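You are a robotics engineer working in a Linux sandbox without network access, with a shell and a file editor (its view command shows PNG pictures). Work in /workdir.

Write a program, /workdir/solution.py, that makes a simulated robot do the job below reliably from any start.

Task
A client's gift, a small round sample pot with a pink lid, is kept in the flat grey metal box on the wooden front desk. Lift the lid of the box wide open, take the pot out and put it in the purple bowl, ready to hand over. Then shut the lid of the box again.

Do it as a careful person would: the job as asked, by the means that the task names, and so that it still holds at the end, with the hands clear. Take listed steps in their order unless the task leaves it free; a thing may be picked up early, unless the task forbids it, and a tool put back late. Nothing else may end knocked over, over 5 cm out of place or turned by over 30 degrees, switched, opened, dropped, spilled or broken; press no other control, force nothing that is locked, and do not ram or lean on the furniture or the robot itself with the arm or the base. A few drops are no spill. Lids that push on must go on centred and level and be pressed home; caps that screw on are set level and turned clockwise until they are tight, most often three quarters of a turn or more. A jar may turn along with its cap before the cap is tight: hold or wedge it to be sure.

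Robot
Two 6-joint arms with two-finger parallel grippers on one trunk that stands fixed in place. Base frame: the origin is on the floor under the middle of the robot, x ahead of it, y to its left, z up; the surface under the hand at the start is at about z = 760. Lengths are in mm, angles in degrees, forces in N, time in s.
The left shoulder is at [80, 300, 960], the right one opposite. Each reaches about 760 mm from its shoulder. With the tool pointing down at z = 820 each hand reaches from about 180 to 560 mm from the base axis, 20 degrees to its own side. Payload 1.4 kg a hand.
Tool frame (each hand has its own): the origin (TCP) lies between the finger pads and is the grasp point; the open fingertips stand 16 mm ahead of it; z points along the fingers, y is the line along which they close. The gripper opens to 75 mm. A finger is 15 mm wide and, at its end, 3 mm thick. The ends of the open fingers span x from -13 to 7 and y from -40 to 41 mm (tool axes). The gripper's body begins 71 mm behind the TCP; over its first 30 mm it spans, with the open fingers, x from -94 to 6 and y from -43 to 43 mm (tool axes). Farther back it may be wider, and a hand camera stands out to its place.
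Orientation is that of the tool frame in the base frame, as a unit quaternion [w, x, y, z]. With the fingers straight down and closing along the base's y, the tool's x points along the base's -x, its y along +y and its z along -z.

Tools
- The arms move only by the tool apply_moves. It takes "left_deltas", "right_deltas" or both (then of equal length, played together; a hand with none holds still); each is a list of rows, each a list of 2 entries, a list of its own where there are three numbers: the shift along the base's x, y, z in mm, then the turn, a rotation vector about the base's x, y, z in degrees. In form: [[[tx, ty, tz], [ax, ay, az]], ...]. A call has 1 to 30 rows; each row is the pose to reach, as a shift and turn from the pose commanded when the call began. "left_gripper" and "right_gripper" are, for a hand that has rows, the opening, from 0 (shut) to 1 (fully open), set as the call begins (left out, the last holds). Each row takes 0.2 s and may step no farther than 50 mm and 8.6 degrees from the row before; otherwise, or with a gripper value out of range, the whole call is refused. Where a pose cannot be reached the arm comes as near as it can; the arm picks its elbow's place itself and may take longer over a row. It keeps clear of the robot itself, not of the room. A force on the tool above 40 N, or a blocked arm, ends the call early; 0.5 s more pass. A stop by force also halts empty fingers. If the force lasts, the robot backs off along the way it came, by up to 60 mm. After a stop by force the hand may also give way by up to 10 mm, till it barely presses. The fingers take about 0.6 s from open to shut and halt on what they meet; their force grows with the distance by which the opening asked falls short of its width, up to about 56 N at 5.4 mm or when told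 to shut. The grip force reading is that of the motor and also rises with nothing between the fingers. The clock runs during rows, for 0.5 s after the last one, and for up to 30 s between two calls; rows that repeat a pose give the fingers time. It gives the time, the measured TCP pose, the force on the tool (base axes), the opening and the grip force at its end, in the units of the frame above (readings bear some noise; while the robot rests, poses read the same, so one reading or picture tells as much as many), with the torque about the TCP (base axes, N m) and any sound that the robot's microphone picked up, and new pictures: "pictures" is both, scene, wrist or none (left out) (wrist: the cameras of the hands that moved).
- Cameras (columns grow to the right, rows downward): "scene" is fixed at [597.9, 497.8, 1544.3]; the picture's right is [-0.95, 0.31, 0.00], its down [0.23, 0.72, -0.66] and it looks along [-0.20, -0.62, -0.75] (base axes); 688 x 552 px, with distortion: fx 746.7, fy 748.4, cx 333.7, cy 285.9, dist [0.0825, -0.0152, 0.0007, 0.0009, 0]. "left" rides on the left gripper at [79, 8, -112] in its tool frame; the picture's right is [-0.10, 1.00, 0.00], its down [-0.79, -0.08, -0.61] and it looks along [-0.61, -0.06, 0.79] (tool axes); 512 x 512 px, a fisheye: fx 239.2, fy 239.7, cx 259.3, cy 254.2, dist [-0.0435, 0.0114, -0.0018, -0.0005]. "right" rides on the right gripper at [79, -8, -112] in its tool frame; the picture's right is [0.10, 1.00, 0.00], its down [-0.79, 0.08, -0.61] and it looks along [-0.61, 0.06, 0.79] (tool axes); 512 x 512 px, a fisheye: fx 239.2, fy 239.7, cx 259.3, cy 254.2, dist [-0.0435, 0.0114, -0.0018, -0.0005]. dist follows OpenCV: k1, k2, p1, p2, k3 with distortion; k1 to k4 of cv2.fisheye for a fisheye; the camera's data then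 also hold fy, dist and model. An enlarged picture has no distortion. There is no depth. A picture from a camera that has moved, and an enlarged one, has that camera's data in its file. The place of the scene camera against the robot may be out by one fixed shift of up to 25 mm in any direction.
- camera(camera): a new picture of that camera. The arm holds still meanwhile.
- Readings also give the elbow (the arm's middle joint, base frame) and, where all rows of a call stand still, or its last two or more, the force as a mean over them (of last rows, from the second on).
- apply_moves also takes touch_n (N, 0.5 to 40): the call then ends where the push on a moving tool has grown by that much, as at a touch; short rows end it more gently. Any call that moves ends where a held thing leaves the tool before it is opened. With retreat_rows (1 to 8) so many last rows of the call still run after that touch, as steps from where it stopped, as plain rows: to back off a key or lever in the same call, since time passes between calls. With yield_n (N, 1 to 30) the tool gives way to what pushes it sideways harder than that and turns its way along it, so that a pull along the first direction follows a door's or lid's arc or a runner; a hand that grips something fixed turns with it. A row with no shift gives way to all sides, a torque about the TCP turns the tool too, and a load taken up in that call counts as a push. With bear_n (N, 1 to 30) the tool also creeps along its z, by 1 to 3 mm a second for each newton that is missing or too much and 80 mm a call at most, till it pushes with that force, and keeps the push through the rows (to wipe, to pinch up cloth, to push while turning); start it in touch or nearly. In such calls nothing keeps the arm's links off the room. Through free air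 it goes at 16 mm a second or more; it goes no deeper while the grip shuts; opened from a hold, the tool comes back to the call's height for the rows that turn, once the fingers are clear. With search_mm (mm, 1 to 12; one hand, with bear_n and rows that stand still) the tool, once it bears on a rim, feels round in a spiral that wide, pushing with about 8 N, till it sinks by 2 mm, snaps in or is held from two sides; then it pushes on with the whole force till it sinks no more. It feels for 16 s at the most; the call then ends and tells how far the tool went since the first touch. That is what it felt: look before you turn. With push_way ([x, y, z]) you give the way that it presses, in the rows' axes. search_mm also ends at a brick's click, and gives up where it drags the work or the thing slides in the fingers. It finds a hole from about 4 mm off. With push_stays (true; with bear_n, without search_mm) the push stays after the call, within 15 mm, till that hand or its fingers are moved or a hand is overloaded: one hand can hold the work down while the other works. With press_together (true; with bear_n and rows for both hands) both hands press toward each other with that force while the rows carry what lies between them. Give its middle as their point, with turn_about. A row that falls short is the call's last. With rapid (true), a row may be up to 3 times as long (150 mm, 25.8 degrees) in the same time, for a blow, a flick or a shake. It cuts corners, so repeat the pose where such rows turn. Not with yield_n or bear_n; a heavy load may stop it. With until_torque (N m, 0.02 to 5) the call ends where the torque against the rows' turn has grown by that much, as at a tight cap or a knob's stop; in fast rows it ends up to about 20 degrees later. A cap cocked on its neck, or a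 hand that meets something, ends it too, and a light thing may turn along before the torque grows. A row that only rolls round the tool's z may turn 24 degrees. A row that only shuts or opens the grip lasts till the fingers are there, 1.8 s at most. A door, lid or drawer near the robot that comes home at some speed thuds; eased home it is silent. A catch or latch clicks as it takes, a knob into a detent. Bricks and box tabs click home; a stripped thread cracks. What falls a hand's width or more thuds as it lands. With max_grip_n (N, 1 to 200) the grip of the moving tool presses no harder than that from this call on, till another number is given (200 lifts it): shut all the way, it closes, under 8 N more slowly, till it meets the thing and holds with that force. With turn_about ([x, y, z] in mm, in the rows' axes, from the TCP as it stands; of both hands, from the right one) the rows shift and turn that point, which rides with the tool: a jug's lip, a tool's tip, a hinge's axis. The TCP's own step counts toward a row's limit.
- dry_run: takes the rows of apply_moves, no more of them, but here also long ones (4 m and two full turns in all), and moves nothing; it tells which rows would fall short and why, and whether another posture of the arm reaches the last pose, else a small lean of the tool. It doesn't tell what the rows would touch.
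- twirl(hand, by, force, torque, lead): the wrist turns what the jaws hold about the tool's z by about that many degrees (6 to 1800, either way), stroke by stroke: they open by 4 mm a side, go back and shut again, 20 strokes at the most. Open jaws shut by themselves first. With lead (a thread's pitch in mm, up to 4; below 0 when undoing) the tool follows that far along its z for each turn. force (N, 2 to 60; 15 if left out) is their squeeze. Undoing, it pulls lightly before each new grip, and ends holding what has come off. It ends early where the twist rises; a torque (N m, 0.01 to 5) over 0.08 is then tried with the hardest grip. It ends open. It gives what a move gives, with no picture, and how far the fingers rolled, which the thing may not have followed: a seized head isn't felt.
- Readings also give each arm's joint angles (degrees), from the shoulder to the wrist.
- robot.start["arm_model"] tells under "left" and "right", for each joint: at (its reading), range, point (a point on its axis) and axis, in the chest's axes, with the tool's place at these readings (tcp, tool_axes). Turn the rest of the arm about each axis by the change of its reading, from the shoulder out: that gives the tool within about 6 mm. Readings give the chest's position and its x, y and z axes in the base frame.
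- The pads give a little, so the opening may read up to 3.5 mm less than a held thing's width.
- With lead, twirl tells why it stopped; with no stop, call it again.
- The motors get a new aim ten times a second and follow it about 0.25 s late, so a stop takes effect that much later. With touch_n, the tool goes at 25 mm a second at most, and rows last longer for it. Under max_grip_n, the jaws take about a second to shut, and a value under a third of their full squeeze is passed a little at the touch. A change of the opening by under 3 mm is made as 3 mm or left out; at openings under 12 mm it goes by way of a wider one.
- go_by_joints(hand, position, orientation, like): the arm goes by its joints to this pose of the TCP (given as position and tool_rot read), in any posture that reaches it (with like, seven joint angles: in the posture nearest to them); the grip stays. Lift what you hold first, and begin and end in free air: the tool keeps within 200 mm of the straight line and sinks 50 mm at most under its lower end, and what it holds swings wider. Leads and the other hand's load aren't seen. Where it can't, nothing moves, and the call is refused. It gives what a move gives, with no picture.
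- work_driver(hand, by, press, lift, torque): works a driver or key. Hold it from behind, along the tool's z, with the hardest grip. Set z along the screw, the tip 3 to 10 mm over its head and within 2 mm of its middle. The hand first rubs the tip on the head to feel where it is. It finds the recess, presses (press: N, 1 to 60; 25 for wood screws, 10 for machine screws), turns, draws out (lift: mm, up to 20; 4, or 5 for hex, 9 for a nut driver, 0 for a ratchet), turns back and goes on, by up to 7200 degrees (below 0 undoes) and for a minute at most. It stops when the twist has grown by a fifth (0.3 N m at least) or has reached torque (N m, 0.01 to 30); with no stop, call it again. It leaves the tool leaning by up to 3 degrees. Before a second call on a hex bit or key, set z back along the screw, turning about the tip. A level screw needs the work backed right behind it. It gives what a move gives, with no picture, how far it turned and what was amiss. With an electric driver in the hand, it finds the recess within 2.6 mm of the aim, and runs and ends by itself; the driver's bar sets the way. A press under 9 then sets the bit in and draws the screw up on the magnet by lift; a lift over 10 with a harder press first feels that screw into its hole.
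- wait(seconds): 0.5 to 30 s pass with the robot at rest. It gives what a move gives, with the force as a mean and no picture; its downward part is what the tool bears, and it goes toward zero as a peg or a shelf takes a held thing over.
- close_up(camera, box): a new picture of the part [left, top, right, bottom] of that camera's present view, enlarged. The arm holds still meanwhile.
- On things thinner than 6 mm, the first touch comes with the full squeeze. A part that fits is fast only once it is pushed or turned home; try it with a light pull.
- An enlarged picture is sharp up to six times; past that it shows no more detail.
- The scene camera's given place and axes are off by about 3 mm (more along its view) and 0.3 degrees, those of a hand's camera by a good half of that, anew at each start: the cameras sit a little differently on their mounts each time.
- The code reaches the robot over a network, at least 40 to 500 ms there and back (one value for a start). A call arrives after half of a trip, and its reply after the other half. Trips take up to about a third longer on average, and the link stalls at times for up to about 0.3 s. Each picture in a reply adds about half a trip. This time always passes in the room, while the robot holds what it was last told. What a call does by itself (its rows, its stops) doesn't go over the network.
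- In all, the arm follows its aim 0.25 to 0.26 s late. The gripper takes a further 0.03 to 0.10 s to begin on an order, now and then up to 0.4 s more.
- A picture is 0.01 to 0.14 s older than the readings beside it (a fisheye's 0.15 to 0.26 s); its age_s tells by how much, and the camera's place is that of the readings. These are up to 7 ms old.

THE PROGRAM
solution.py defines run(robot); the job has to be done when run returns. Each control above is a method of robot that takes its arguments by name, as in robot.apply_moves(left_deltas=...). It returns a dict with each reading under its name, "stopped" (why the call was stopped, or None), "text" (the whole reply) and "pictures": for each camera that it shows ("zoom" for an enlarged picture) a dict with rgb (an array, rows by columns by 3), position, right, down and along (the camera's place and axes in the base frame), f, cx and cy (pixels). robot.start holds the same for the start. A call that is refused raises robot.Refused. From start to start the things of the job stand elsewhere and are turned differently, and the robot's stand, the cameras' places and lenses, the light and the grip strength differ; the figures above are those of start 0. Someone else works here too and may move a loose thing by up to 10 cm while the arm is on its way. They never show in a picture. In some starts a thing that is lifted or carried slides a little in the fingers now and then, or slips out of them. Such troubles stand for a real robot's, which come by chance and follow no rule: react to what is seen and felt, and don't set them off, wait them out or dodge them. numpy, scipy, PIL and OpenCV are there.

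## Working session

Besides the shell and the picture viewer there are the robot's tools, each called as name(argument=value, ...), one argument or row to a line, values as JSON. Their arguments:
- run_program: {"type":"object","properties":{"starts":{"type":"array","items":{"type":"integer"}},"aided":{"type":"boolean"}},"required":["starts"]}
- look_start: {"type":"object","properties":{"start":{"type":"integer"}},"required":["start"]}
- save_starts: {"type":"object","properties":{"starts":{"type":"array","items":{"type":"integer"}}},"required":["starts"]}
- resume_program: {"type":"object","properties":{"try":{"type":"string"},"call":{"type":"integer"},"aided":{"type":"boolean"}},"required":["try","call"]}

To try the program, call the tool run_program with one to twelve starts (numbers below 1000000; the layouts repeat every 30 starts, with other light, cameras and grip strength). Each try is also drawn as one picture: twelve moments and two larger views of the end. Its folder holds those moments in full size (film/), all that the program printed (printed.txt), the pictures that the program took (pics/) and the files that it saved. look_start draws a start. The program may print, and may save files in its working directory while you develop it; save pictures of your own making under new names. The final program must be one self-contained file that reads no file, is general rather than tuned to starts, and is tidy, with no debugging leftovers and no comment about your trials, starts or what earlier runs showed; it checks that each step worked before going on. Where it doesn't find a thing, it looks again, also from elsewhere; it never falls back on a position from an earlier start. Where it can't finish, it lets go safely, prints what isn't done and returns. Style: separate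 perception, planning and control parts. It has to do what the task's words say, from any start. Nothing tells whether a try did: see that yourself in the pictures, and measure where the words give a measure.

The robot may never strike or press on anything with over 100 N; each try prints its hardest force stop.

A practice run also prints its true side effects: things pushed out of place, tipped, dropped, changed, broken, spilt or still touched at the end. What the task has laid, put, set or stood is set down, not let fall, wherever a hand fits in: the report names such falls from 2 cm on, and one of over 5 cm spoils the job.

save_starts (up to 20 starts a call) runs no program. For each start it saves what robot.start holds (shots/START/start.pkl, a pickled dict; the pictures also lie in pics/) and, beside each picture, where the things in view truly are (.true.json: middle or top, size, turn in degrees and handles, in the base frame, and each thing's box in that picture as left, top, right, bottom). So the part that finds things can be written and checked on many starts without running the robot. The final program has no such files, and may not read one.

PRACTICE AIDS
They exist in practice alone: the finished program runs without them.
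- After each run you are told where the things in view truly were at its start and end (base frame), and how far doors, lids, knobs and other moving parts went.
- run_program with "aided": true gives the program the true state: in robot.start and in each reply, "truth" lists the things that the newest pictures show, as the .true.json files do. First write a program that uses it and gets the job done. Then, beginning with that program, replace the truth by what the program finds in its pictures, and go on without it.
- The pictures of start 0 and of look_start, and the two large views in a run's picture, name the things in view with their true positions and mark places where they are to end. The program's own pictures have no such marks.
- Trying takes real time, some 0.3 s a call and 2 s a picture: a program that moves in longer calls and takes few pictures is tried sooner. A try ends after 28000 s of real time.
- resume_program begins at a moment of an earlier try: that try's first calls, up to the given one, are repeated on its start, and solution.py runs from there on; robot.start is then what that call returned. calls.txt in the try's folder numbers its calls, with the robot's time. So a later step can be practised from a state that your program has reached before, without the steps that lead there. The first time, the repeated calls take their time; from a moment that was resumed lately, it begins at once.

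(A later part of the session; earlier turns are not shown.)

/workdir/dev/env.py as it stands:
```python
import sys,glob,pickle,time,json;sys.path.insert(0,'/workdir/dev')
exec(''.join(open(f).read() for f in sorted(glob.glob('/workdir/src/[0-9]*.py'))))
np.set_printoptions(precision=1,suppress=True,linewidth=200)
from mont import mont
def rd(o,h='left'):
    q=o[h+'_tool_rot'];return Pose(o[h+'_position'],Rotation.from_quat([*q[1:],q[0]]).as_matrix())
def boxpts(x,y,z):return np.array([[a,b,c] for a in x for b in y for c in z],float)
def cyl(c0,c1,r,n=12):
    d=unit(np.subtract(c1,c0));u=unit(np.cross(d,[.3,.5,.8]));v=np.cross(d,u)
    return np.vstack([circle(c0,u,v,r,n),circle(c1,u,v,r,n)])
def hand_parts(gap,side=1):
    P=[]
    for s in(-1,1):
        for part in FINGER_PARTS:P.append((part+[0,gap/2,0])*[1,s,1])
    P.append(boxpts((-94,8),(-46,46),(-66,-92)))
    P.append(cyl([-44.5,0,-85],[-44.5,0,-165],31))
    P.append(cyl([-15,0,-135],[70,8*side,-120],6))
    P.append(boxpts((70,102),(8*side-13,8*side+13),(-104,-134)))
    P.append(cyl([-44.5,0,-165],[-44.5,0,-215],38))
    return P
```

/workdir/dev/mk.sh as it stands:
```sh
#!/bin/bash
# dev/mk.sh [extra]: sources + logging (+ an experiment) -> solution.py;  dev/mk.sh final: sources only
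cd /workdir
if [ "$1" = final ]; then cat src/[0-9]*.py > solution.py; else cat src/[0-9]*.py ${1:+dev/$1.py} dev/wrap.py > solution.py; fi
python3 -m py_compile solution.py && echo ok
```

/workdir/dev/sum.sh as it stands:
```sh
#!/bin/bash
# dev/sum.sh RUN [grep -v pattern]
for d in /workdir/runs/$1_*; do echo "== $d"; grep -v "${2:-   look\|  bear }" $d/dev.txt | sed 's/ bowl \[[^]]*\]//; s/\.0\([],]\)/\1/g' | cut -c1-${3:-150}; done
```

```bash
cd /workdir && dev/mk.sh
```

```text
ok
```

run_program(
  starts=[3,4,5,6,8,9],
  aided=true,
)

```text
start 3: the program ran to its end; ended at 243 s after 199 calls; force stops 0; side effects: none; picture: runs/025_start3/film.png
truly, at the start (base frame, mm): cash box lid middle [528.0, 121.0, 836.0], turned to -0.0 degrees (shut 0.0, open 105.0); mask bowl middle [471.0, -179.0, 788.0], turned -21.0 degrees; gift card middle [420.0, -310.0, 760.0], turned -100.0 degrees; body tape measure middle [416.0, 350.0, 768.0], turned -180.0 degrees; tube of hand cream middle [520.0, 350.0, 825.0], turned -100.0 degrees; receipt printer feed button middle [649.0, -325.0, 891.0], slid to -0.0 (shut 0.0, open 2.0); cash box middle [530.0, 121.0, 786.0], turned -90.0 degrees; card reader middle [534.0, 88.0, 804.0], turned 180.0 degrees; dust cloth middle [462.0, 548.0, 763.0], its own corners [[372.0, 660.0, 763.0], [349.0, 464.0, 764.0], [546.0, 440.0, 764.0], [569.0, 636.0, 764.0]], 100% lying open; front desk right top drawer middle [490.0, -450.0, 621.0], slid to 0.0 (shut 0.0, open 343.0); receipt printer middle [720.0, -280.0, 824.0], turned -90.0 degrees; front desk left top drawer middle [490.0, 490.0, 621.0], slid to 0.0 (shut 0.0, open 343.0); aroma diffuser power switch middle [625.0, -546.0, 786.0], turned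 to -7.0 degrees (shut -7.0, open 7.0); receipt printer paper lid middle [745.0, -280.0, 879.0], turned to -0.0 degrees (shut 0.0, open 95.0); aroma diffuser lid middle [703.0, -520.0, 879.0], turned to -0.0 degrees (shut 0.0, open 100.0); aroma diffuser middle [696.0, -520.0, 815.0], turned -90.0 degrees
truly, at the end (base frame, mm): cash box lid middle [529.0, 124.0, 836.0], turned to -0.0 degrees (shut 0.0, open 105.0); sample pot of cream middle [460.0, -187.0, 773.0], turned 176.0 degrees; mask bowl middle [471.0, -179.0, 788.0], turned -21.0 degrees; body tape measure middle [416.0, 350.0, 768.0], turned -180.0 degrees; tube of hand cream middle [520.0, 350.0, 825.0], turned -100.0 degrees; gift card middle [420.0, -310.0, 760.0], turned -100.0 degrees; receipt printer feed button middle [649.0, -325.0, 891.0], slid to -0.0 (shut 0.0, open 2.0); dust cloth middle [462.0, 548.0, 763.0], its own corners [[372.0, 660.0, 763.0], [349.0, 464.0, 764.0], [546.0, 440.0, 764.0], [569.0, 636.0, 764.0]], 100% lying open; cash box middle [531.0, 124.0, 786.0], turned -90.0 degrees; receipt printer paper lid middle [745.0, -280.0, 879.0], turned to -0.0 degrees (shut 0.0, open 95.0); receipt printer middle [720.0, -280.0, 824.0], turned -90.0 degrees; aroma diffuser power switch middle [625.0, -546.0, 786.0], turned to -7.0 degrees (shut -7.0, open 7.0); aroma diffuser lid middle [703.0, -520.0, 879.0], turned to -0.0 degrees (shut 0.0, open 100.0); jar of night cream middle [746.0, 348.0, 1185.0], turned -75.0 degrees; front desk right top drawer middle [490.0, -450.0, 621.0], slid to 0.0 (shut 0.0, open 343.0); tube of foot balm middle [733.0, -339.0, 1225.0], turned -85.0 degrees
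truly, parts that move: cash box lid turns from 0 (shut) to 105 (open) degrees: -0 at the start, -0 to 105 on the way, -0 at the end; receipt printer feed button slides from 0 (shut) to 2 (open) mm: -0 at the start, -0 to -0 on the way, -0 at the end; front desk right top drawer slides from 0 (shut) to 343 (open) mm: 0 at the start, 0 to 0 on the way, 0 at the end; front desk left top drawer slides from 0 (shut) to 343 (open) mm: 0 at the start, 0 to 0 on the way, 0 at the end; aroma diffuser power switch turns from -7 (shut) to 7 (open) degrees: -7 at the start, -7 to -7 on the way, -7 at the end; receipt printer paper lid turns from 0 (shut) to 95 (open) degrees: -0 at the start, -0 to -0 on the way, -0 at the end; aroma diffuser lid turns from 0 (shut) to 100 (open) degrees: -0 at the start, -0 to -0 on the way, -0 at the end; card reader enter key slides from 0 (shut) to 2 (open) mm: -0 at the start, -0 to -0 on the way, -0 at the end

start 4: the program ran to its end; ended at 276 s after 187 calls; force stops 0; side effects: card reader key five was pressed out of turn; picture: runs/025_start4/film.png
truly, at the start (base frame, mm): cash box lid middle [528.0, 121.0, 836.0], turned to -0.0 degrees (shut 0.0, open 105.0); mask bowl middle [467.0, -97.0, 788.0], turned 163.0 degrees; gift card middle [420.0, -310.0, 760.0], turned -100.0 degrees; body tape measure middle [416.0, 350.0, 768.0], turned -180.0 degrees; tube of hand cream middle [520.0, 350.0, 825.0], turned -100.0 degrees; cash box middle [530.0, 121.0, 786.0], turned -90.0 degrees; receipt printer feed button middle [649.0, -325.0, 891.0], slid to -0.0 (shut 0.0, open 2.0); card reader middle [534.0, 88.0, 804.0], turned 180.0 degrees; dust cloth middle [462.0, 548.0, 763.0], its own corners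 [[372.0, 660.0, 763.0], [349.0, 464.0, 764.0], [546.0, 440.0, 764.0], [569.0, 636.0, 764.0]], 100% lying open; front desk right top drawer middle [490.0, -450.0, 621.0], slid to 0.0 (shut 0.0, open 343.0); receipt printer middle [720.0, -280.0, 824.0], turned -90.0 degrees; receipt printer paper lid middle [745.0, -280.0, 879.0], turned to -0.0 degrees (shut 0.0, open 95.0); aroma diffuser power switch middle [625.0, -546.0, 786.0], turned to -7.0 degrees (shut -7.0, open 7.0); aroma diffuser lid middle [703.0, -520.0, 879.0], turned to -0.0 degrees (shut 0.0, open 100.0); aroma diffuser middle [696.0, -520.0, 815.0], turned -90.0 degrees; tissue box middle [770.0, 320.0, 796.0], turned -88.0 degrees
truly, at the end (base frame, mm): cash box lid middle [529.0, 123.0, 836.0], turned to -0.0 degrees (shut 0.0, open 105.0); sample pot of cream middle [455.0, -105.0, 773.0], turned 140.0 degrees; mask bowl middle [467.0, -97.0, 788.0], turned 163.0 degrees; tube of hand cream middle [520.0, 350.0, 825.0], turned -100.0 degrees; body tape measure middle [416.0, 350.0, 768.0], turned -180.0 degrees; gift card middle [420.0, -310.0, 760.0], turned -100.0 degrees; receipt printer feed button middle [649.0, -325.0, 891.0], slid to -0.0 (shut 0.0, open 2.0); dust cloth middle [462.0, 548.0, 763.0], its own corners [[372.0, 660.0, 763.0], [349.0, 464.0, 764.0], [546.0, 440.0, 764.0], [569.0, 636.0, 764.0]], 100% lying open; cash box middle [531.0, 123.0, 786.0], turned -90.0 degrees; receipt printer paper lid middle [745.0, -280.0, 879.0], turned to -0.0 degrees (shut 0.0, open 95.0); receipt printer middle [720.0, -280.0, 824.0], turned -90.0 degrees; jar of night cream middle [746.0, 348.0, 1185.0], turned -75.0 degrees; jar of sugar scrub middle [748.0, 267.0, 1185.0], turned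 -74.0 degrees; aroma diffuser power switch middle [625.0, -546.0, 786.0], turned to -7.0 degrees (shut -7.0, open 7.0); lid of the jar of night cream middle [746.0, 348.0, 1208.0], turned -75.0 degrees; jar of night cream middle [747.0, 428.0, 1185.0], turned -83.0 degrees
truly, parts that move: cash box lid turns from 0 (shut) to 105 (open) degrees: -0 at the start, -0 to 105 on the way, -0 at the end; receipt printer feed button slides from 0 (shut) to 2 (open) mm: -0 at the start, -0 to -0 on the way, -0 at the end; front desk right top drawer slides from 0 (shut) to 343 (open) mm: 0 at the start, 0 to 0 on the way, 0 at the end; receipt printer paper lid turns from 0 (shut) to 95 (open) degrees: -0 at the start, -0 to -0 on the way, -0 at the end; aroma diffuser power switch turns from -7 (shut) to 7 (open) degrees: -7 at the start, -7 to -7 on the way, -7 at the end; aroma diffuser lid turns from 0 (shut) to 100 (open) degrees: -0 at the start, -0 to -0 on the way, -0 at the end; front desk left top drawer slides from 0 (shut) to 343 (open) mm: 0 at the start, 0 to 0 on the way, 0 at the end; card reader enter key slides from 0 (shut) to 2 (open) mm: -0 at the start, -0 to -0 on the way, -0 at the end

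start 5: the program ran to its end; ended at 260 s after 197 calls; force stops 0; side effects: card reader key five was pressed out of turn; picture: runs/025_start5/film.png
truly, at the start (base frame, mm): cash box lid middle [528.0, 71.0, 836.0], turned to -0.0 degrees (shut 0.0, open 105.0); mask bowl middle [422.0, -177.0, 788.0], turned -180.0 degrees; body tape measure middle [416.0, 300.0, 768.0], turned -180.0 degrees; gift card middle [420.0, -360.0, 760.0], turned -100.0 degrees; tube of hand cream middle [520.0, 300.0, 825.0], turned -100.0 degrees; dust cloth middle [462.0, 498.0, 763.0], its own corners [[372.0, 610.0, 763.0], [349.0, 414.0, 764.0], [546.0, 390.0, 764.0], [569.0, 586.0, 764.0]], 100% lying open; receipt printer feed button middle [649.0, -375.0, 891.0], slid to -0.0 (shut 0.0, open 2.0); cash box middle [530.0, 71.0, 786.0], turned -90.0 degrees; card reader middle [534.0, 38.0, 804.0], turned 180.0 degrees; receipt printer middle [720.0, -330.0, 824.0], turned -90.0 degrees; front desk right top drawer middle [490.0, -500.0, 621.0], slid to 0.0 (shut 0.0, open 343.0); receipt printer paper lid middle [745.0, -330.0, 879.0], turned to -0.0 degrees (shut 0.0, open 95.0); aroma diffuser power switch middle [625.0, -596.0, 786.0], turned to -7.0 degrees (shut -7.0, open 7.0); tissue box middle [770.0, 270.0, 796.0], turned -88.0 degrees; aroma diffuser lid middle [703.0, -570.0, 879.0], turned to -0.0 degrees (shut 0.0, open 100.0); aroma diffuser middle [696.0, -570.0, 815.0], turned -90.0 degrees
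truly, at the end (base frame, mm): cash box lid middle [528.0, 73.0, 836.0], turned to -0.0 degrees (shut 0.0, open 105.0); sample pot of cream middle [413.0, -181.0, 773.0], turned 150.0 degrees; mask bowl middle [422.0, -177.0, 788.0], turned -180.0 degrees; tube of hand cream middle [520.0, 300.0, 825.0], turned -100.0 degrees; body tape measure middle [416.0, 300.0, 768.0], turned -180.0 degrees; gift card middle [420.0, -360.0, 760.0], turned -100.0 degrees; receipt printer feed button middle [649.0, -375.0, 891.0], slid to -0.0 (shut 0.0, open 2.0); dust cloth middle [462.0, 498.0, 763.0], its own corners [[372.0, 610.0, 763.0], [349.0, 414.0, 764.0], [546.0, 390.0, 764.0], [569.0, 586.0, 764.0]], 100% lying open; cash box middle [530.0, 73.0, 786.0], turned -91.0 degrees; receipt printer paper lid middle [745.0, -330.0, 879.0], turned to -0.0 degrees (shut 0.0, open 95.0); receipt printer middle [720.0, -330.0, 824.0], turned -90.0 degrees; jar of night cream middle [746.0, 298.0, 1185.0], turned -75.0 degrees; tube of sun cream middle [732.0, -256.0, 1225.0], turned -92.0 degrees; jar of night cream middle [747.0, 378.0, 1185.0], turned -83.0 degrees; front desk left top drawer middle [490.0, 440.0, 621.0], slid to 0.0 (shut 0.0, open 343.0); tube of foot balm middle [733.0, -389.0, 1225.0], turned -85.0 degrees
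truly, parts that move: cash box lid turns from 0 (shut) to 105 (open) degrees: -0 at the start, -0 to 105 on the way, -0 at the end; receipt printer feed button slides from 0 (shut) to 2 (open) mm: -0 at the start, -0 to -0 on the way, -0 at the end; front desk right top drawer slides from 0 (shut) to 343 (open) mm: 0 at the start, 0 to 0 on the way, 0 at the end; receipt printer paper lid turns from 0 (shut) to 95 (open) degrees: -0 at the start, -0 to -0 on the way, -0 at the end; aroma diffuser power switch turns from -7 (shut) to 7 (open) degrees: -7 at the start, -7 to -7 on the way, -7 at the end; aroma diffuser lid turns from 0 (shut) to 100 (open) degrees: -0 at the start, -0 to -0 on the way, -0 at the end; front desk left top drawer slides from 0 (shut) to 343 (open) mm: 0 at the start, 0 to 0 on the way, 0 at the end; card reader five key slides from 0 (shut) to 2 (open) mm: -0 at the start, -0 to 0.7 on the way, -0 at the end

start 6: the program ran to its end; ended at 290 s after 193 calls; force stops 0; side effects: none; picture: runs/025_start6/film.png
truly, at the start (base frame, mm): cash box lid middle [528.0, 121.0, 836.0], turned to -0.0 degrees (shut 0.0, open 105.0); mask bowl middle [451.0, -134.0, 788.0], turned -169.0 degrees; gift card middle [420.0, -310.0, 760.0], turned -100.0 degrees; body tape measure middle [416.0, 350.0, 768.0], turned -180.0 degrees; tube of hand cream middle [520.0, 350.0, 825.0], turned -100.0 degrees; cash box middle [530.0, 121.0, 786.0], turned -90.0 degrees; receipt printer feed button middle [649.0, -325.0, 891.0], slid to -0.0 (shut 0.0, open 2.0); card reader middle [534.0, 88.0, 804.0], turned 180.0 degrees; dust cloth middle [462.0, 548.0, 763.0], its own corners [[372.0, 660.0, 763.0], [349.0, 464.0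, 764.0], [546.0, 440.0, 764.0], [569.0, 636.0, 764.0]], 100% lying open; receipt printer middle [720.0, -280.0, 824.0], turned -90.0 degrees; front desk left top drawer middle [490.0, 490.0, 621.0], slid to 0.0 (shut 0.0, open 343.0); receipt printer paper lid middle [745.0, -280.0, 879.0], turned to -0.0 degrees (shut 0.0, open 95.0); aroma diffuser power switch middle [625.0, -546.0, 786.0], turned to -7.0 degrees (shut -7.0, open 7.0); aroma diffuser lid middle [703.0, -520.0, 879.0], turned to -0.0 degrees (shut 0.0, open 100.0); aroma diffuser middle [696.0, -520.0, 815.0], turned -90.0 degrees; tissue box middle [770.0, 320.0, 796.0], turned -88.0 degrees
truly, at the end (base frame, mm): cash box lid middle [527.0, 124.0, 836.0], turned to -0.0 degrees (shut 0.0, open 105.0); sample pot of cream middle [444.0, -140.0, 773.0], turned -169.0 degrees; mask bowl middle [451.0, -134.0, 788.0], turned -169.0 degrees; body tape measure middle [416.0, 350.0, 768.0], turned -180.0 degrees; tube of hand cream middle [520.0, 350.0, 825.0], turned -100.0 degrees; gift card middle [420.0, -310.0, 760.0], turned -100.0 degrees; receipt printer feed button middle [649.0, -325.0, 891.0], slid to -0.0 (shut 0.0, open 2.0); dust cloth middle [462.0, 548.0, 763.0], its own corners [[372.0, 660.0, 763.0], [349.0, 464.0, 764.0], [546.0, 440.0, 764.0], [569.0, 636.0, 764.0]], 100% lying open; cash box middle [530.0, 124.0, 786.0], turned -91.0 degrees; receipt printer paper lid middle [745.0, -280.0, 879.0], turned to -0.0 degrees (shut 0.0, open 95.0); receipt printer middle [720.0, -280.0, 824.0], turned -90.0 degrees; aroma diffuser power switch middle [625.0, -546.0, 786.0], turned to -7.0 degrees (shut -7.0, open 7.0); aroma diffuser lid middle [703.0, -520.0, 879.0], turned to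 -0.0 degrees (shut 0.0, open 100.0); tube of foot balm middle [733.0, -339.0, 1225.0], turned -85.0 degrees; jar of night cream middle [746.0, 348.0, 1185.0], turned -75.0 degrees; tube of sun cream middle [732.0, -206.0, 1225.0], turned -92.0 degrees
truly, parts that move: cash box lid turns from 0 (shut) to 105 (open) degrees: -0 at the start, -0 to 105 on the way, -0 at the end; receipt printer feed button slides from 0 (shut) to 2 (open) mm: -0 at the start, -0 to -0 on the way, -0 at the end; front desk left top drawer slides from 0 (shut) to 343 (open) mm: 0 at the start, 0 to 0 on the way, 0 at the end; receipt printer paper lid turns from 0 (shut) to 95 (open) degrees: -0 at the start, -0 to -0 on the way, -0 at the end; aroma diffuser power switch turns from -7 (shut) to 7 (open) degrees: -7 at the start, -7 to -7 on the way, -7 at the end; aroma diffuser lid turns from 0 (shut) to 100 (open) degrees: -0 at the start, -0 to -0 on the way, -0 at the end; front desk right top drawer slides from 0 (shut) to 343 (open) mm: 0 at the start, 0 to 0 on the way, 0 at the end; card reader enter key slides from 0 (shut) to 2 (open) mm: -0 at the start, -0 to -0 on the way, -0 at the end

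start 8: the program ran to its end; ended at 256 s after 191 calls; force stops 0; side effects: card reader key five was pressed out of turn; picture: runs/025_start8/film.png
truly, at the start (base frame, mm): cash box lid middle [478.0, 171.0, 836.0], turned to -0.0 degrees (shut 0.0, open 105.0); mask bowl middle [380.0, -139.0, 788.0], turned -57.0 degrees; gift card middle [370.0, -260.0, 760.0], turned -100.0 degrees; tube of hand cream middle [470.0, 400.0, 825.0], turned -100.0 degrees; body tape measure middle [366.0, 400.0, 768.0], turned -180.0 degrees; cash box middle [480.0, 171.0, 786.0], turned -90.0 degrees; receipt printer feed button middle [599.0, -275.0, 891.0], slid to -0.0 (shut 0.0, open 2.0); card reader middle [484.0, 138.0, 804.0], turned 180.0 degrees; aroma diffuser power switch middle [575.0, -496.0, 786.0], turned to -7.0 degrees (shut -7.0, open 7.0); front desk right top drawer middle [440.0, -400.0, 621.0], slid to 0.0 (shut 0.0, open 343.0); receipt printer middle [670.0, -230.0, 824.0], turned -90.0 degrees; receipt printer paper lid middle [695.0, -230.0, 879.0], turned to -0.0 degrees (shut 0.0, open 95.0); aroma diffuser lid middle [653.0, -470.0, 879.0], turned to -0.0 degrees (shut 0.0, open 100.0); aroma diffuser middle [646.0, -470.0, 815.0], turned -90.0 degrees; dust cloth middle [412.0, 598.0, 763.0], its own corners [[322.0, 710.0, 763.0], [299.0, 514.0, 764.0], [496.0, 490.0, 764.0], [519.0, 686.0, 764.0]], 100% lying open; tissue box middle [720.0, 370.0, 796.0], turned -88.0 degrees
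truly, at the end (base frame, mm): cash box lid middle [478.0, 174.0, 836.0], turned to -0.0 degrees (shut 0.0, open 105.0); sample pot of cream middle [372.0, -149.0, 773.0], turned 170.0 degrees; mask bowl middle [380.0, -139.0, 788.0], turned -57.0 degrees; tube of hand cream middle [470.0, 400.0, 825.0], turned -100.0 degrees; body tape measure middle [366.0, 400.0, 768.0], turned -180.0 degrees; receipt printer feed button middle [599.0, -275.0, 891.0], slid to -0.0 (shut 0.0, open 2.0); gift card middle [370.0, -260.0, 760.0], turned -100.0 degrees; cash box middle [480.0, 174.0, 786.0], turned -91.0 degrees; aroma diffuser lid middle [653.0, -470.0, 879.0], turned to -0.0 degrees (shut 0.0, open 100.0); receipt printer paper lid middle [695.0, -230.0, 879.0], turned to -0.0 degrees (shut 0.0, open 95.0); aroma diffuser power switch middle [575.0, -496.0, 786.0], turned to -7.0 degrees (shut -7.0, open 7.0); receipt printer middle [670.0, -230.0, 824.0], turned -90.0 degrees; dust cloth middle [412.0, 598.0, 763.0], its own corners [[322.0, 710.0, 763.0], [299.0, 514.0, 764.0], [496.0, 490.0, 764.0], [519.0, 686.0, 764.0]], 100% lying open; tube of foot balm middle [683.0, -289.0, 1225.0], turned -85.0 degrees; jar of sugar scrub middle [698.0, 317.0, 1185.0], turned -74.0 degrees; tube of foot balm middle [682.0, -357.0, 1225.0], turned -94.0 degrees
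truly, parts that move: cash box lid turns from 0 (shut) to 105 (open) degrees: -0 at the start, -0 to 105 on the way, -0 at the end; receipt printer feed button slides from 0 (shut) to 2 (open) mm: -0 at the start, -0 to -0 on the way, -0 at the end; aroma diffuser power switch turns from -7 (shut) to 7 (open) degrees: -7 at the start, -7 to -7 on the way, -7 at the end; front desk right top drawer slides from 0 (shut) to 343 (open) mm: 0 at the start, 0 to 0 on the way, 0 at the end; receipt printer paper lid turns from 0 (shut) to 95 (open) degrees: -0 at the start, -0 to -0 on the way, -0 at the end; aroma diffuser lid turns from 0 (shut) to 100 (open) degrees: -0 at the start, -0 to -0 on the way, -0 at the end; front desk left top drawer slides from 0 (shut) to 343 (open) mm: 0 at the start, 0 to 0 on the way, 0 at the end; card reader five key slides from 0 (shut) to 2 (open) mm: -0 at the start, -0 to 0.1 on the way, -0 at the end

start 9: the program ran to its end; ended at 263 s after 190 calls; force stops 0; side effects: card reader key five was pressed out of turn; picture: runs/025_start9/film.png
truly, at the start (base frame, mm): cash box lid middle [478.0, 121.0, 836.0], turned to -0.0 degrees (shut 0.0, open 105.0); mask bowl middle [490.0, -210.0, 788.0], turned -16.0 degrees; tube of hand cream middle [470.0, 350.0, 825.0], turned -100.0 degrees; gift card middle [370.0, -310.0, 760.0], turned -100.0 degrees; body tape measure middle [366.0, 350.0, 768.0], turned -180.0 degrees; receipt printer feed button middle [599.0, -325.0, 891.0], slid to -0.0 (shut 0.0, open 2.0); cash box middle [480.0, 121.0, 786.0], turned -90.0 degrees; card reader middle [484.0, 88.0, 804.0], turned 180.0 degrees; dust cloth middle [412.0, 548.0, 763.0], its own corners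 [[322.0, 660.0, 763.0], [299.0, 464.0, 764.0], [496.0, 440.0, 764.0], [519.0, 636.0, 764.0]], 100% lying open; receipt printer middle [670.0, -280.0, 824.0], turned -90.0 degrees; receipt printer paper lid middle [695.0, -280.0, 879.0], turned to -0.0 degrees (shut 0.0, open 95.0); aroma diffuser power switch middle [575.0, -546.0, 786.0], turned to -7.0 degrees (shut -7.0, open 7.0); aroma diffuser lid middle [653.0, -520.0, 879.0], turned to -0.0 degrees (shut 0.0, open 100.0); tissue box middle [720.0, 320.0, 796.0], turned -88.0 degrees; aroma diffuser middle [646.0, -520.0, 815.0], turned -90.0 degrees; jar of sugar scrub middle [698.0, 267.0, 1185.0], turned -74.0 degrees
truly, at the end (base frame, mm): cash box lid middle [478.0, 125.0, 836.0], turned to -0.0 degrees (shut 0.0, open 105.0); sample pot of cream middle [481.0, -211.0, 773.0], turned 132.0 degrees; mask bowl middle [490.0, -210.0, 788.0], turned -15.0 degrees; tube of hand cream middle [470.0, 350.0, 825.0], turned -100.0 degrees; body tape measure middle [366.0, 350.0, 768.0], turned -180.0 degrees; gift card middle [370.0, -310.0, 760.0], turned -100.0 degrees; receipt printer feed button middle [599.0, -325.0, 891.0], slid to -0.0 (shut 0.0, open 2.0); cash box middle [480.0, 125.0, 786.0], turned -91.0 degrees; dust cloth middle [412.0, 548.0, 763.0], its own corners [[322.0, 660.0, 763.0], [299.0, 464.0, 764.0], [496.0, 440.0, 764.0], [519.0, 636.0, 764.0]], 100% lying open; receipt printer paper lid middle [695.0, -280.0, 879.0], turned to -0.0 degrees (shut 0.0, open 95.0); receipt printer middle [670.0, -280.0, 824.0], turned -90.0 degrees; jar of night cream middle [696.0, 348.0, 1185.0], turned -75.0 degrees; jar of sugar scrub middle [698.0, 267.0, 1185.0], turned -74.0 degrees; lid of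 the jar of night cream middle [696.0, 348.0, 1208.0], turned -75.0 degrees; aroma diffuser lid middle [653.0, -520.0, 879.0], turned to -0.0 degrees (shut 0.0, open 100.0); jar of night cream middle [697.0, 428.0, 1185.0], turned -83.0 degrees
truly, parts that move: cash box lid turns from 0 (shut) to 105 (open) degrees: -0 at the start, -0 to 105 on the way, -0 at the end; receipt printer feed button slides from 0 (shut) to 2 (open) mm: -0 at the start, -0 to -0 on the way, -0 at the end; receipt printer paper lid turns from 0 (shut) to 95 (open) degrees: -0 at the start, -0 to -0 on the way, -0 at the end; aroma diffuser power switch turns from -7 (shut) to 7 (open) degrees: -7 at the start, -7 to -7 on the way, -7 at the end; aroma diffuser lid turns from 0 (shut) to 100 (open) degrees: -0 at the start, -0 to -0 on the way, -0 at the end; front desk right top drawer slides from 0 (shut) to 343 (open) mm: 0 at the start, 0 to 0 on the way, 0 at the end; front desk left top drawer slides from 0 (shut) to 343 (open) mm: 0 at the start, 0 to 0 on the way, 0 at the end; card reader five key slides from 0 (shut) to 2 (open) mm: -0 at the start, -0 to -0 on the way, -0 at the end
```

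```bash
cd /workdir; dev/sum.sh 025 | grep -v "swing \|brace\|pinch\|lay_lid\|press_lid\|prop_lid" | cut -c1-170; cat dev/tr.py; cat dev/rp.py
```

```text
== /workdir/runs/025_start3
  10 find_box t=17 lid -0.0 piv [616, 121, 814] off [14.2 16.1  0.2] gaps 75.0 75.0
  57 release_catch t=69 lid 9.2 piv [616, 121, 814] off [10.3  5.2  0.4] gaps 8.2 0.0
   STOP 87 stopped in row 2 (left hand): the held thing left the tool; the comman
  98 swing_open t=117 lid 105.0 piv [617, 123, 814] off [7.4 4.2 0.2] pot [512, 146, 804] tilt 15 gaps 75.0 0.0
 102   fit_pot [ 4.9  0.5 -5.4] [-3.3 -0.3  9.4] share 0.97 cpu 0.3
 106   find_bowl [4.2 3.2 0.5] [-0.1 -0.  10. ] share 0.51 cpu 0.7
 113   follow_pot [ 4.9  0.5 -1.2] [-1.4  2.   9.7] share 0.67 cpu 0.3
 117   follow_pot [ 4.5  0.6 -1.8] [-0.9  2.3  9.7] share 0.83 cpu 0.3
 126 pick t=152 lid 105.0 piv [617, 123, 814] off [9.2 3.6 0.1] pot [510, 143, 853] tilt 15 gaps 75.0 30.9
 131   find_bowl [ 0.6 -2.8 -2.1] [ 0.1  0.1 10. ] share 0.25 cpu 0.7
 135   find_bowl [ 0.8 -5.3 -2.4] [ 0.1  0.1 10. ] share 0.18 cpu 0.7
 151 place t=177 lid 105.0 piv [617, 123, 814] off [9.2 3.6 0.1] pot [460, -187, 773] tilt 0 gaps 75.0 74.9
   HEARD 181 click
 199 shut_lid t=243 lid -0.0 piv [617, 123, 814] off [11.6  2.4  0.1] pot [460, -187, 773] tilt 0 gaps 74.9 74.9
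== /workdir/runs/025_start4
  10 find_box t=19 lid -0.0 piv [616, 121, 814] off [-18.9 -16.2  -0.1] gaps 75.0 75.0
  55 release_catch t=79 lid 5.9 piv [616, 121, 814] off [-16.1   3.    0.7] gaps 8.4 0.0
  92 swing_open t=133 lid 105.0 piv [617, 123, 814] off [-18.8   0.7   0.4] pot [512, 146, 804] tilt 15 gaps 75.0 0.0
  96   fit_pot [ 4.2 -0.1 -6. ] [-3.3 -0.4  9.4] share 0.98 cpu 0.3
 100   find_bowl [ 7.4 -1.4  0.5] [-0.1 -0.1 10. ] share 0.42 cpu 0.7
 107   follow_pot [ 5.   3.2 -4.6] [-1.1  2.4  9.6] share 0.91 cpu 0.3
 113   follow_pot [ 4.2  3.7 -3.7] [-1.   2.5  9.6] share 0.80 cpu 0.3
   HEARD 117 click
   HEARD 118 click
 120 pick t=174 lid 105.0 piv [617, 123, 814] off [-13.9   5.6   0.6] pot [512, 147, 870] tilt 15 gaps 75.0 29.7
 123   find_bowl [ 4.7 -1.1 -1.5] [ 0.1 -0.  10. ] share 0.28 cpu 0.7
 137 place t=197 lid 105.0 piv [617, 123, 814] off [-13.9   5.6   0.6] pot [455, -105, 773] tilt 0 gaps 75.0 74.7
   HEARD 172 click
 187 shut_lid t=276 lid -0.0 piv [617, 123, 814] off [-17.5   6.8   1.1] pot [455, -105, 773] tilt 0 gaps 75.0 74.7
== /workdir/runs/025_start5
  10 find_box t=18 lid -0.0 piv [616, 71, 814] off [ -7.4 -11.3   0.1] gaps 75.0 75.0
  54 release_catch t=70 lid 4.9 piv [616, 71, 814] off [-9.4 -5.6  0.5] gaps 8.7 0.0
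  93 swing_open t=122 lid 105.0 piv [616, 72, 814] off [-11.5  -6.7   0.2] pot [508, 96, 803] tilt 15 gaps 75.0 0.0
  97   fit_pot [ 3.4 -0.3 -5.4] [-1.2  2.2  9.7] share 1.00 cpu 0.3
 101   find_bowl [3.7 1.6 0. ] [-0.  0. 10.] share 0.42 cpu 0.7
 108   follow_pot [ 3.7  4.6 -4. ] [-1.1  2.6  9.6] share 0.86 cpu 0.3
 114   follow_pot [ 2.9  5.9 -3.5] [-1.1  2.7  9.6] share 0.86 cpu 0.3
   HEARD 118 click
   HEARD 121 click
 123 pick t=159 lid 105.0 piv [616, 72, 814] off [-7.8 -1.7  0.3] pot [497, 87, 852] tilt 15 gaps 75.0 29.8
 127   find_bowl [-3.3 -2.  -0.7] [ 0.  0. 10.] share 0.31 cpu 0.7
 130   find_bowl [-3.5 -1.8 -1. ] [ 0.1  0.  10. ] share 0.25 cpu 0.7
 144 place t=184 lid 105.0 piv [616, 72, 814] off [-7.8 -1.7  0.3] pot [413, -181, 773] tilt 0 gaps 75.0 74.7
   HEARD 180 click
 197 shut_lid t=260 lid -0.0 piv [616, 72, 814] off [-9.2 -1.5  0.6] pot [413, -181, 773] tilt 0 gaps 75.0 74.7
== /workdir/runs/025_start6
   7 find_box t=16 lid -0.0 piv [616, 121, 814] off [ 4.6 -7.7  0.2] gaps 75.0 75.0
  51 release_catch t=78 lid 10.2 piv [616, 121, 814] off [  2.3 -10.2   0.3] gaps 7.8 0.0
   STOP 79 stopped in row 2 (left hand): the held thing left the tool; the comman
   STOP 80 stopped in row 3 (left hand): the held thing left the tool; the comman
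  91 swing_open t=136 lid 105.0 piv [616, 123, 814] off [ -0.8 -11.9  -0.1] pot [510, 147, 803] tilt 15 gaps 74.6 0.0
  95   fit_pot [ 6.6  3.7 -5.3] [-3.4 -0.2  9.4] share 0.98 cpu 0.3
  99   find_bowl [-1.1  5.6 -0. ] [-0.1 -0.  10. ] share 0.50 cpu 0.7
 106   follow_pot [ 6.1  3.1 -2.4] [-0.9  2.3  9.7] share 0.89 cpu 0.3
 110   follow_pot [ 4.7  2.2 -1.5] [-0.8  2.4  9.7] share 0.81 cpu 0.3
 118 pick t=178 lid 105.0 piv [616, 123, 814] off [ 0.8 -8.3 -0. ] pot [511, 147, 874] tilt 15 gaps 74.6 30.6
 123   find_bowl [-6.2  0.7 -0.2] [ 0.1  0.  10. ] share 0.57 cpu 0.7
 126   find_bowl [-5.8  0.5 -0.5] [ 0.  0. 10.] share 0.58 cpu 0.7
 141 place t=207 lid 105.0 piv [616, 123, 814] off [ 0.8 -8.3 -0. ] pot [444, -140, 773] tilt 0 gaps 74.6 74.6
   HEARD 175 click
 193 shut_lid t=290 lid -0.0 piv [616, 123, 814] off [ 2.2 -8.7 -0. ] pot [444, -140, 773] tilt 0 gaps 75.0 74.6
== /workdir/runs/025_start8
   7 find_box t=15 lid -0.0 piv [566, 171, 814] off [1.5 6.4 0.1] gaps 74.9 74.9
  50 release_catch t=68 lid 5.7 piv [566, 171, 814] off [-4.3  0.6  0.3] gaps 8.3 0.0
  89 swing_open t=119 lid 105.0 piv [566, 173, 814] off [-6.4 -0.7  0. ] pot [459, 197, 804] tilt 15 gaps 74.6 0.0
  93   fit_pot [ 6.3  2.  -7. ] [-2.7 -1.   9.6] share 0.95 cpu 0.3
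  97   find_bowl [ 4.   4.5 -0.7] [-0.1  0.1 10. ] share 0.53 cpu 0.7
 104   follow_pot [ 4.6  5.5 -3.9] [-1.   2.5  9.6] share 0.89 cpu 0.3
 110   follow_pot [ 4.2  5.2 -2.8] [-1.   2.6  9.6] share 0.75 cpu 0.3
   HEARD 117 click
 119 pick t=158 lid 105.0 piv [566, 173, 814] off [-5.9  0.3 -0. ] pot [457, 193, 862] tilt 15 gaps 74.6 29.8
 123   find_bowl [-1.1 -0.9 -1.6] [ 0.1  0.1 10. ] share 0.50 cpu 0.8
 126   find_bowl [-0.8 -2.2 -1.9] [ 0.   0.1 10. ] share 0.46 cpu 0.7
 142 place t=184 lid 105.0 piv [566, 173, 814] off [-5.9  0.3 -0. ] pot [372, -149, 773] tilt 0 gaps 74.6 74.9
   HEARD 173 click
 191 shut_lid t=256 lid -0.0 piv [566, 173, 814] off [-5.5  0.3  0. ] pot [372, -149, 773] tilt 0 gaps 74.9 74.9
== /workdir/runs/025_start9
  10 find_box t=18 lid -0.0 piv [566, 121, 814] off [-6.8  0.1  0.1] gaps 75.0 75.0
  54 release_catch t=75 lid 10.7 piv [566, 121, 814] off [-7.6  4.9  0.6] gaps 7.8 0.0
   STOP 84 stopped in row 2 (left hand): the held thing left the tool; the comman
  94 swing_open t=130 lid 105.0 piv [566, 123, 814] off [-10.4   3.6   0.4] pot [458, 148, 803] tilt 15 gaps 75.0 0.0
  98   fit_pot [ 3.6 -2.2 -6. ] [-1.3  2.3  9.7] share 0.99 cpu 0.3
 102   find_bowl [ 8.6  2.5 -1.1] [-0.1  0.1 10. ] share 0.48 cpu 0.7
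 109   follow_pot [ 4.4  2.4 -4.5] [-1.1  2.6  9.6] share 0.91 cpu 0.3
 114   follow_pot [ 4.1  3.2 -4.7] [-1.1  2.5  9.6] share 0.85 cpu 0.3
   HEARD 119 click
   HEARD 121 click
 123 pick t=168 lid 105.0 piv [566, 123, 814] off [-8.   7.7  0.5] pot [454, 144, 860] tilt 15 gaps 75.0 30.0
 127   find_bowl [ 5.7 -0.5 -1.3] [ 0.1  0.1 10. ] share 0.51 cpu 0.7
 141 place t=191 lid 105.0 piv [566, 123, 814] off [-8.   7.7  0.5] pot [481, -211, 773] tilt 0 gaps 75.0 75.0
   HEARD 172 click
 190 shut_lid t=263 lid -0.0 piv [566, 124, 814] off [-10.    8.4   0.8] pot [481, -211, 773] tilt 0 gaps 74.8 75.0
# trace: python3 dev/tr.py RUN hand first last
from rp import *
L,st=load(sys.argv[1]);h=sys.argv[2];pt=eval(sys.argv[5]) if len(sys.argv)>5 else FINGERTIP
for i,o in enumerate(L[:-1]+[L[-1]]):
    n=o['call'][0]
    if not int(sys.argv[3])<=n<=int(sys.argv[4]) or o['call'][1] in('camera','close_up','wait'):continue
    c=Chain(st,h);e=L[min(i+1,len(L)-1)]['est'];B=Pose(*e['box']);P=B.inverse()*Pose(*e[h]);t=T(o,'cash box lid')
    print(n,o['tag'][:10],'t%.1f'%o['clock'],P(pt),'gap',o[h+'_finger_gap'],'F',o[h+'_wrist_force'],'lid',t and t['now'],t and t['pivot'],(o['stopped'] or '')[:18],o.get('heard',''))
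# replay a logged run through the survey
from env import *
def draw(view,edges,cam,sc=2):
    im=cv2.resize((255*(view.rgb[...,::-1]/255.)**.75).astype(np.uint8),None,fx=sc,fy=sc,interpolation=cv2.INTER_CUBIC)
    uv=view.project(cam.inverse()(edges.points));ok=view.shows(uv)
    for u,k,o in zip(uv,edges.kinds,ok):
        if o: cv2.circle(im,tuple(int(v) for v in (u+.5)*sc),1,[(255,255,0),(0,0,255),(255,0,255),(0,255,0),(0,255,255)][k],-1)
    return im
def T(o,name):
    for x in o.get('truth',[]):
        if x['name']==name:return x
ME={}
def load(run):
    f=glob.glob(f'/workdir/runs/{run}'+('' if 'start' in run else '*')+'/log.pkl')[0];s=int(f.split('start')[1].split('/')[0])
    L=pickle.load(open(f,'rb'));st=pickle.load(open(f'/workdir/shots/{s%30}/start.pkl','rb'))
    for i,o in enumerate(L):
        if 'call' not in o:o['call']=(i,'camera' if 'cmd' not in o and o['pictures'] else 'move',{'camera':o['hand']})
    for h in('left','right'):ME[h]=mount_error(View(st['pictures'][h],rd(st,h),st[h+'_finger_gap']))
    return L,st
def looks(L,chains):
    for o in L:
        if o['call'][1]!='camera':continue
        h=o['call'][2]['camera']
        if h=='scene':continue
        c=chains[h];q,_=c.solve(rd(o,h),np.array(o[h+'_joint angles'])[c.used])
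        yield o,h,q,View(o['pictures'][h],rd(o,h),o[h+'_finger_gap'],ME[h])
```

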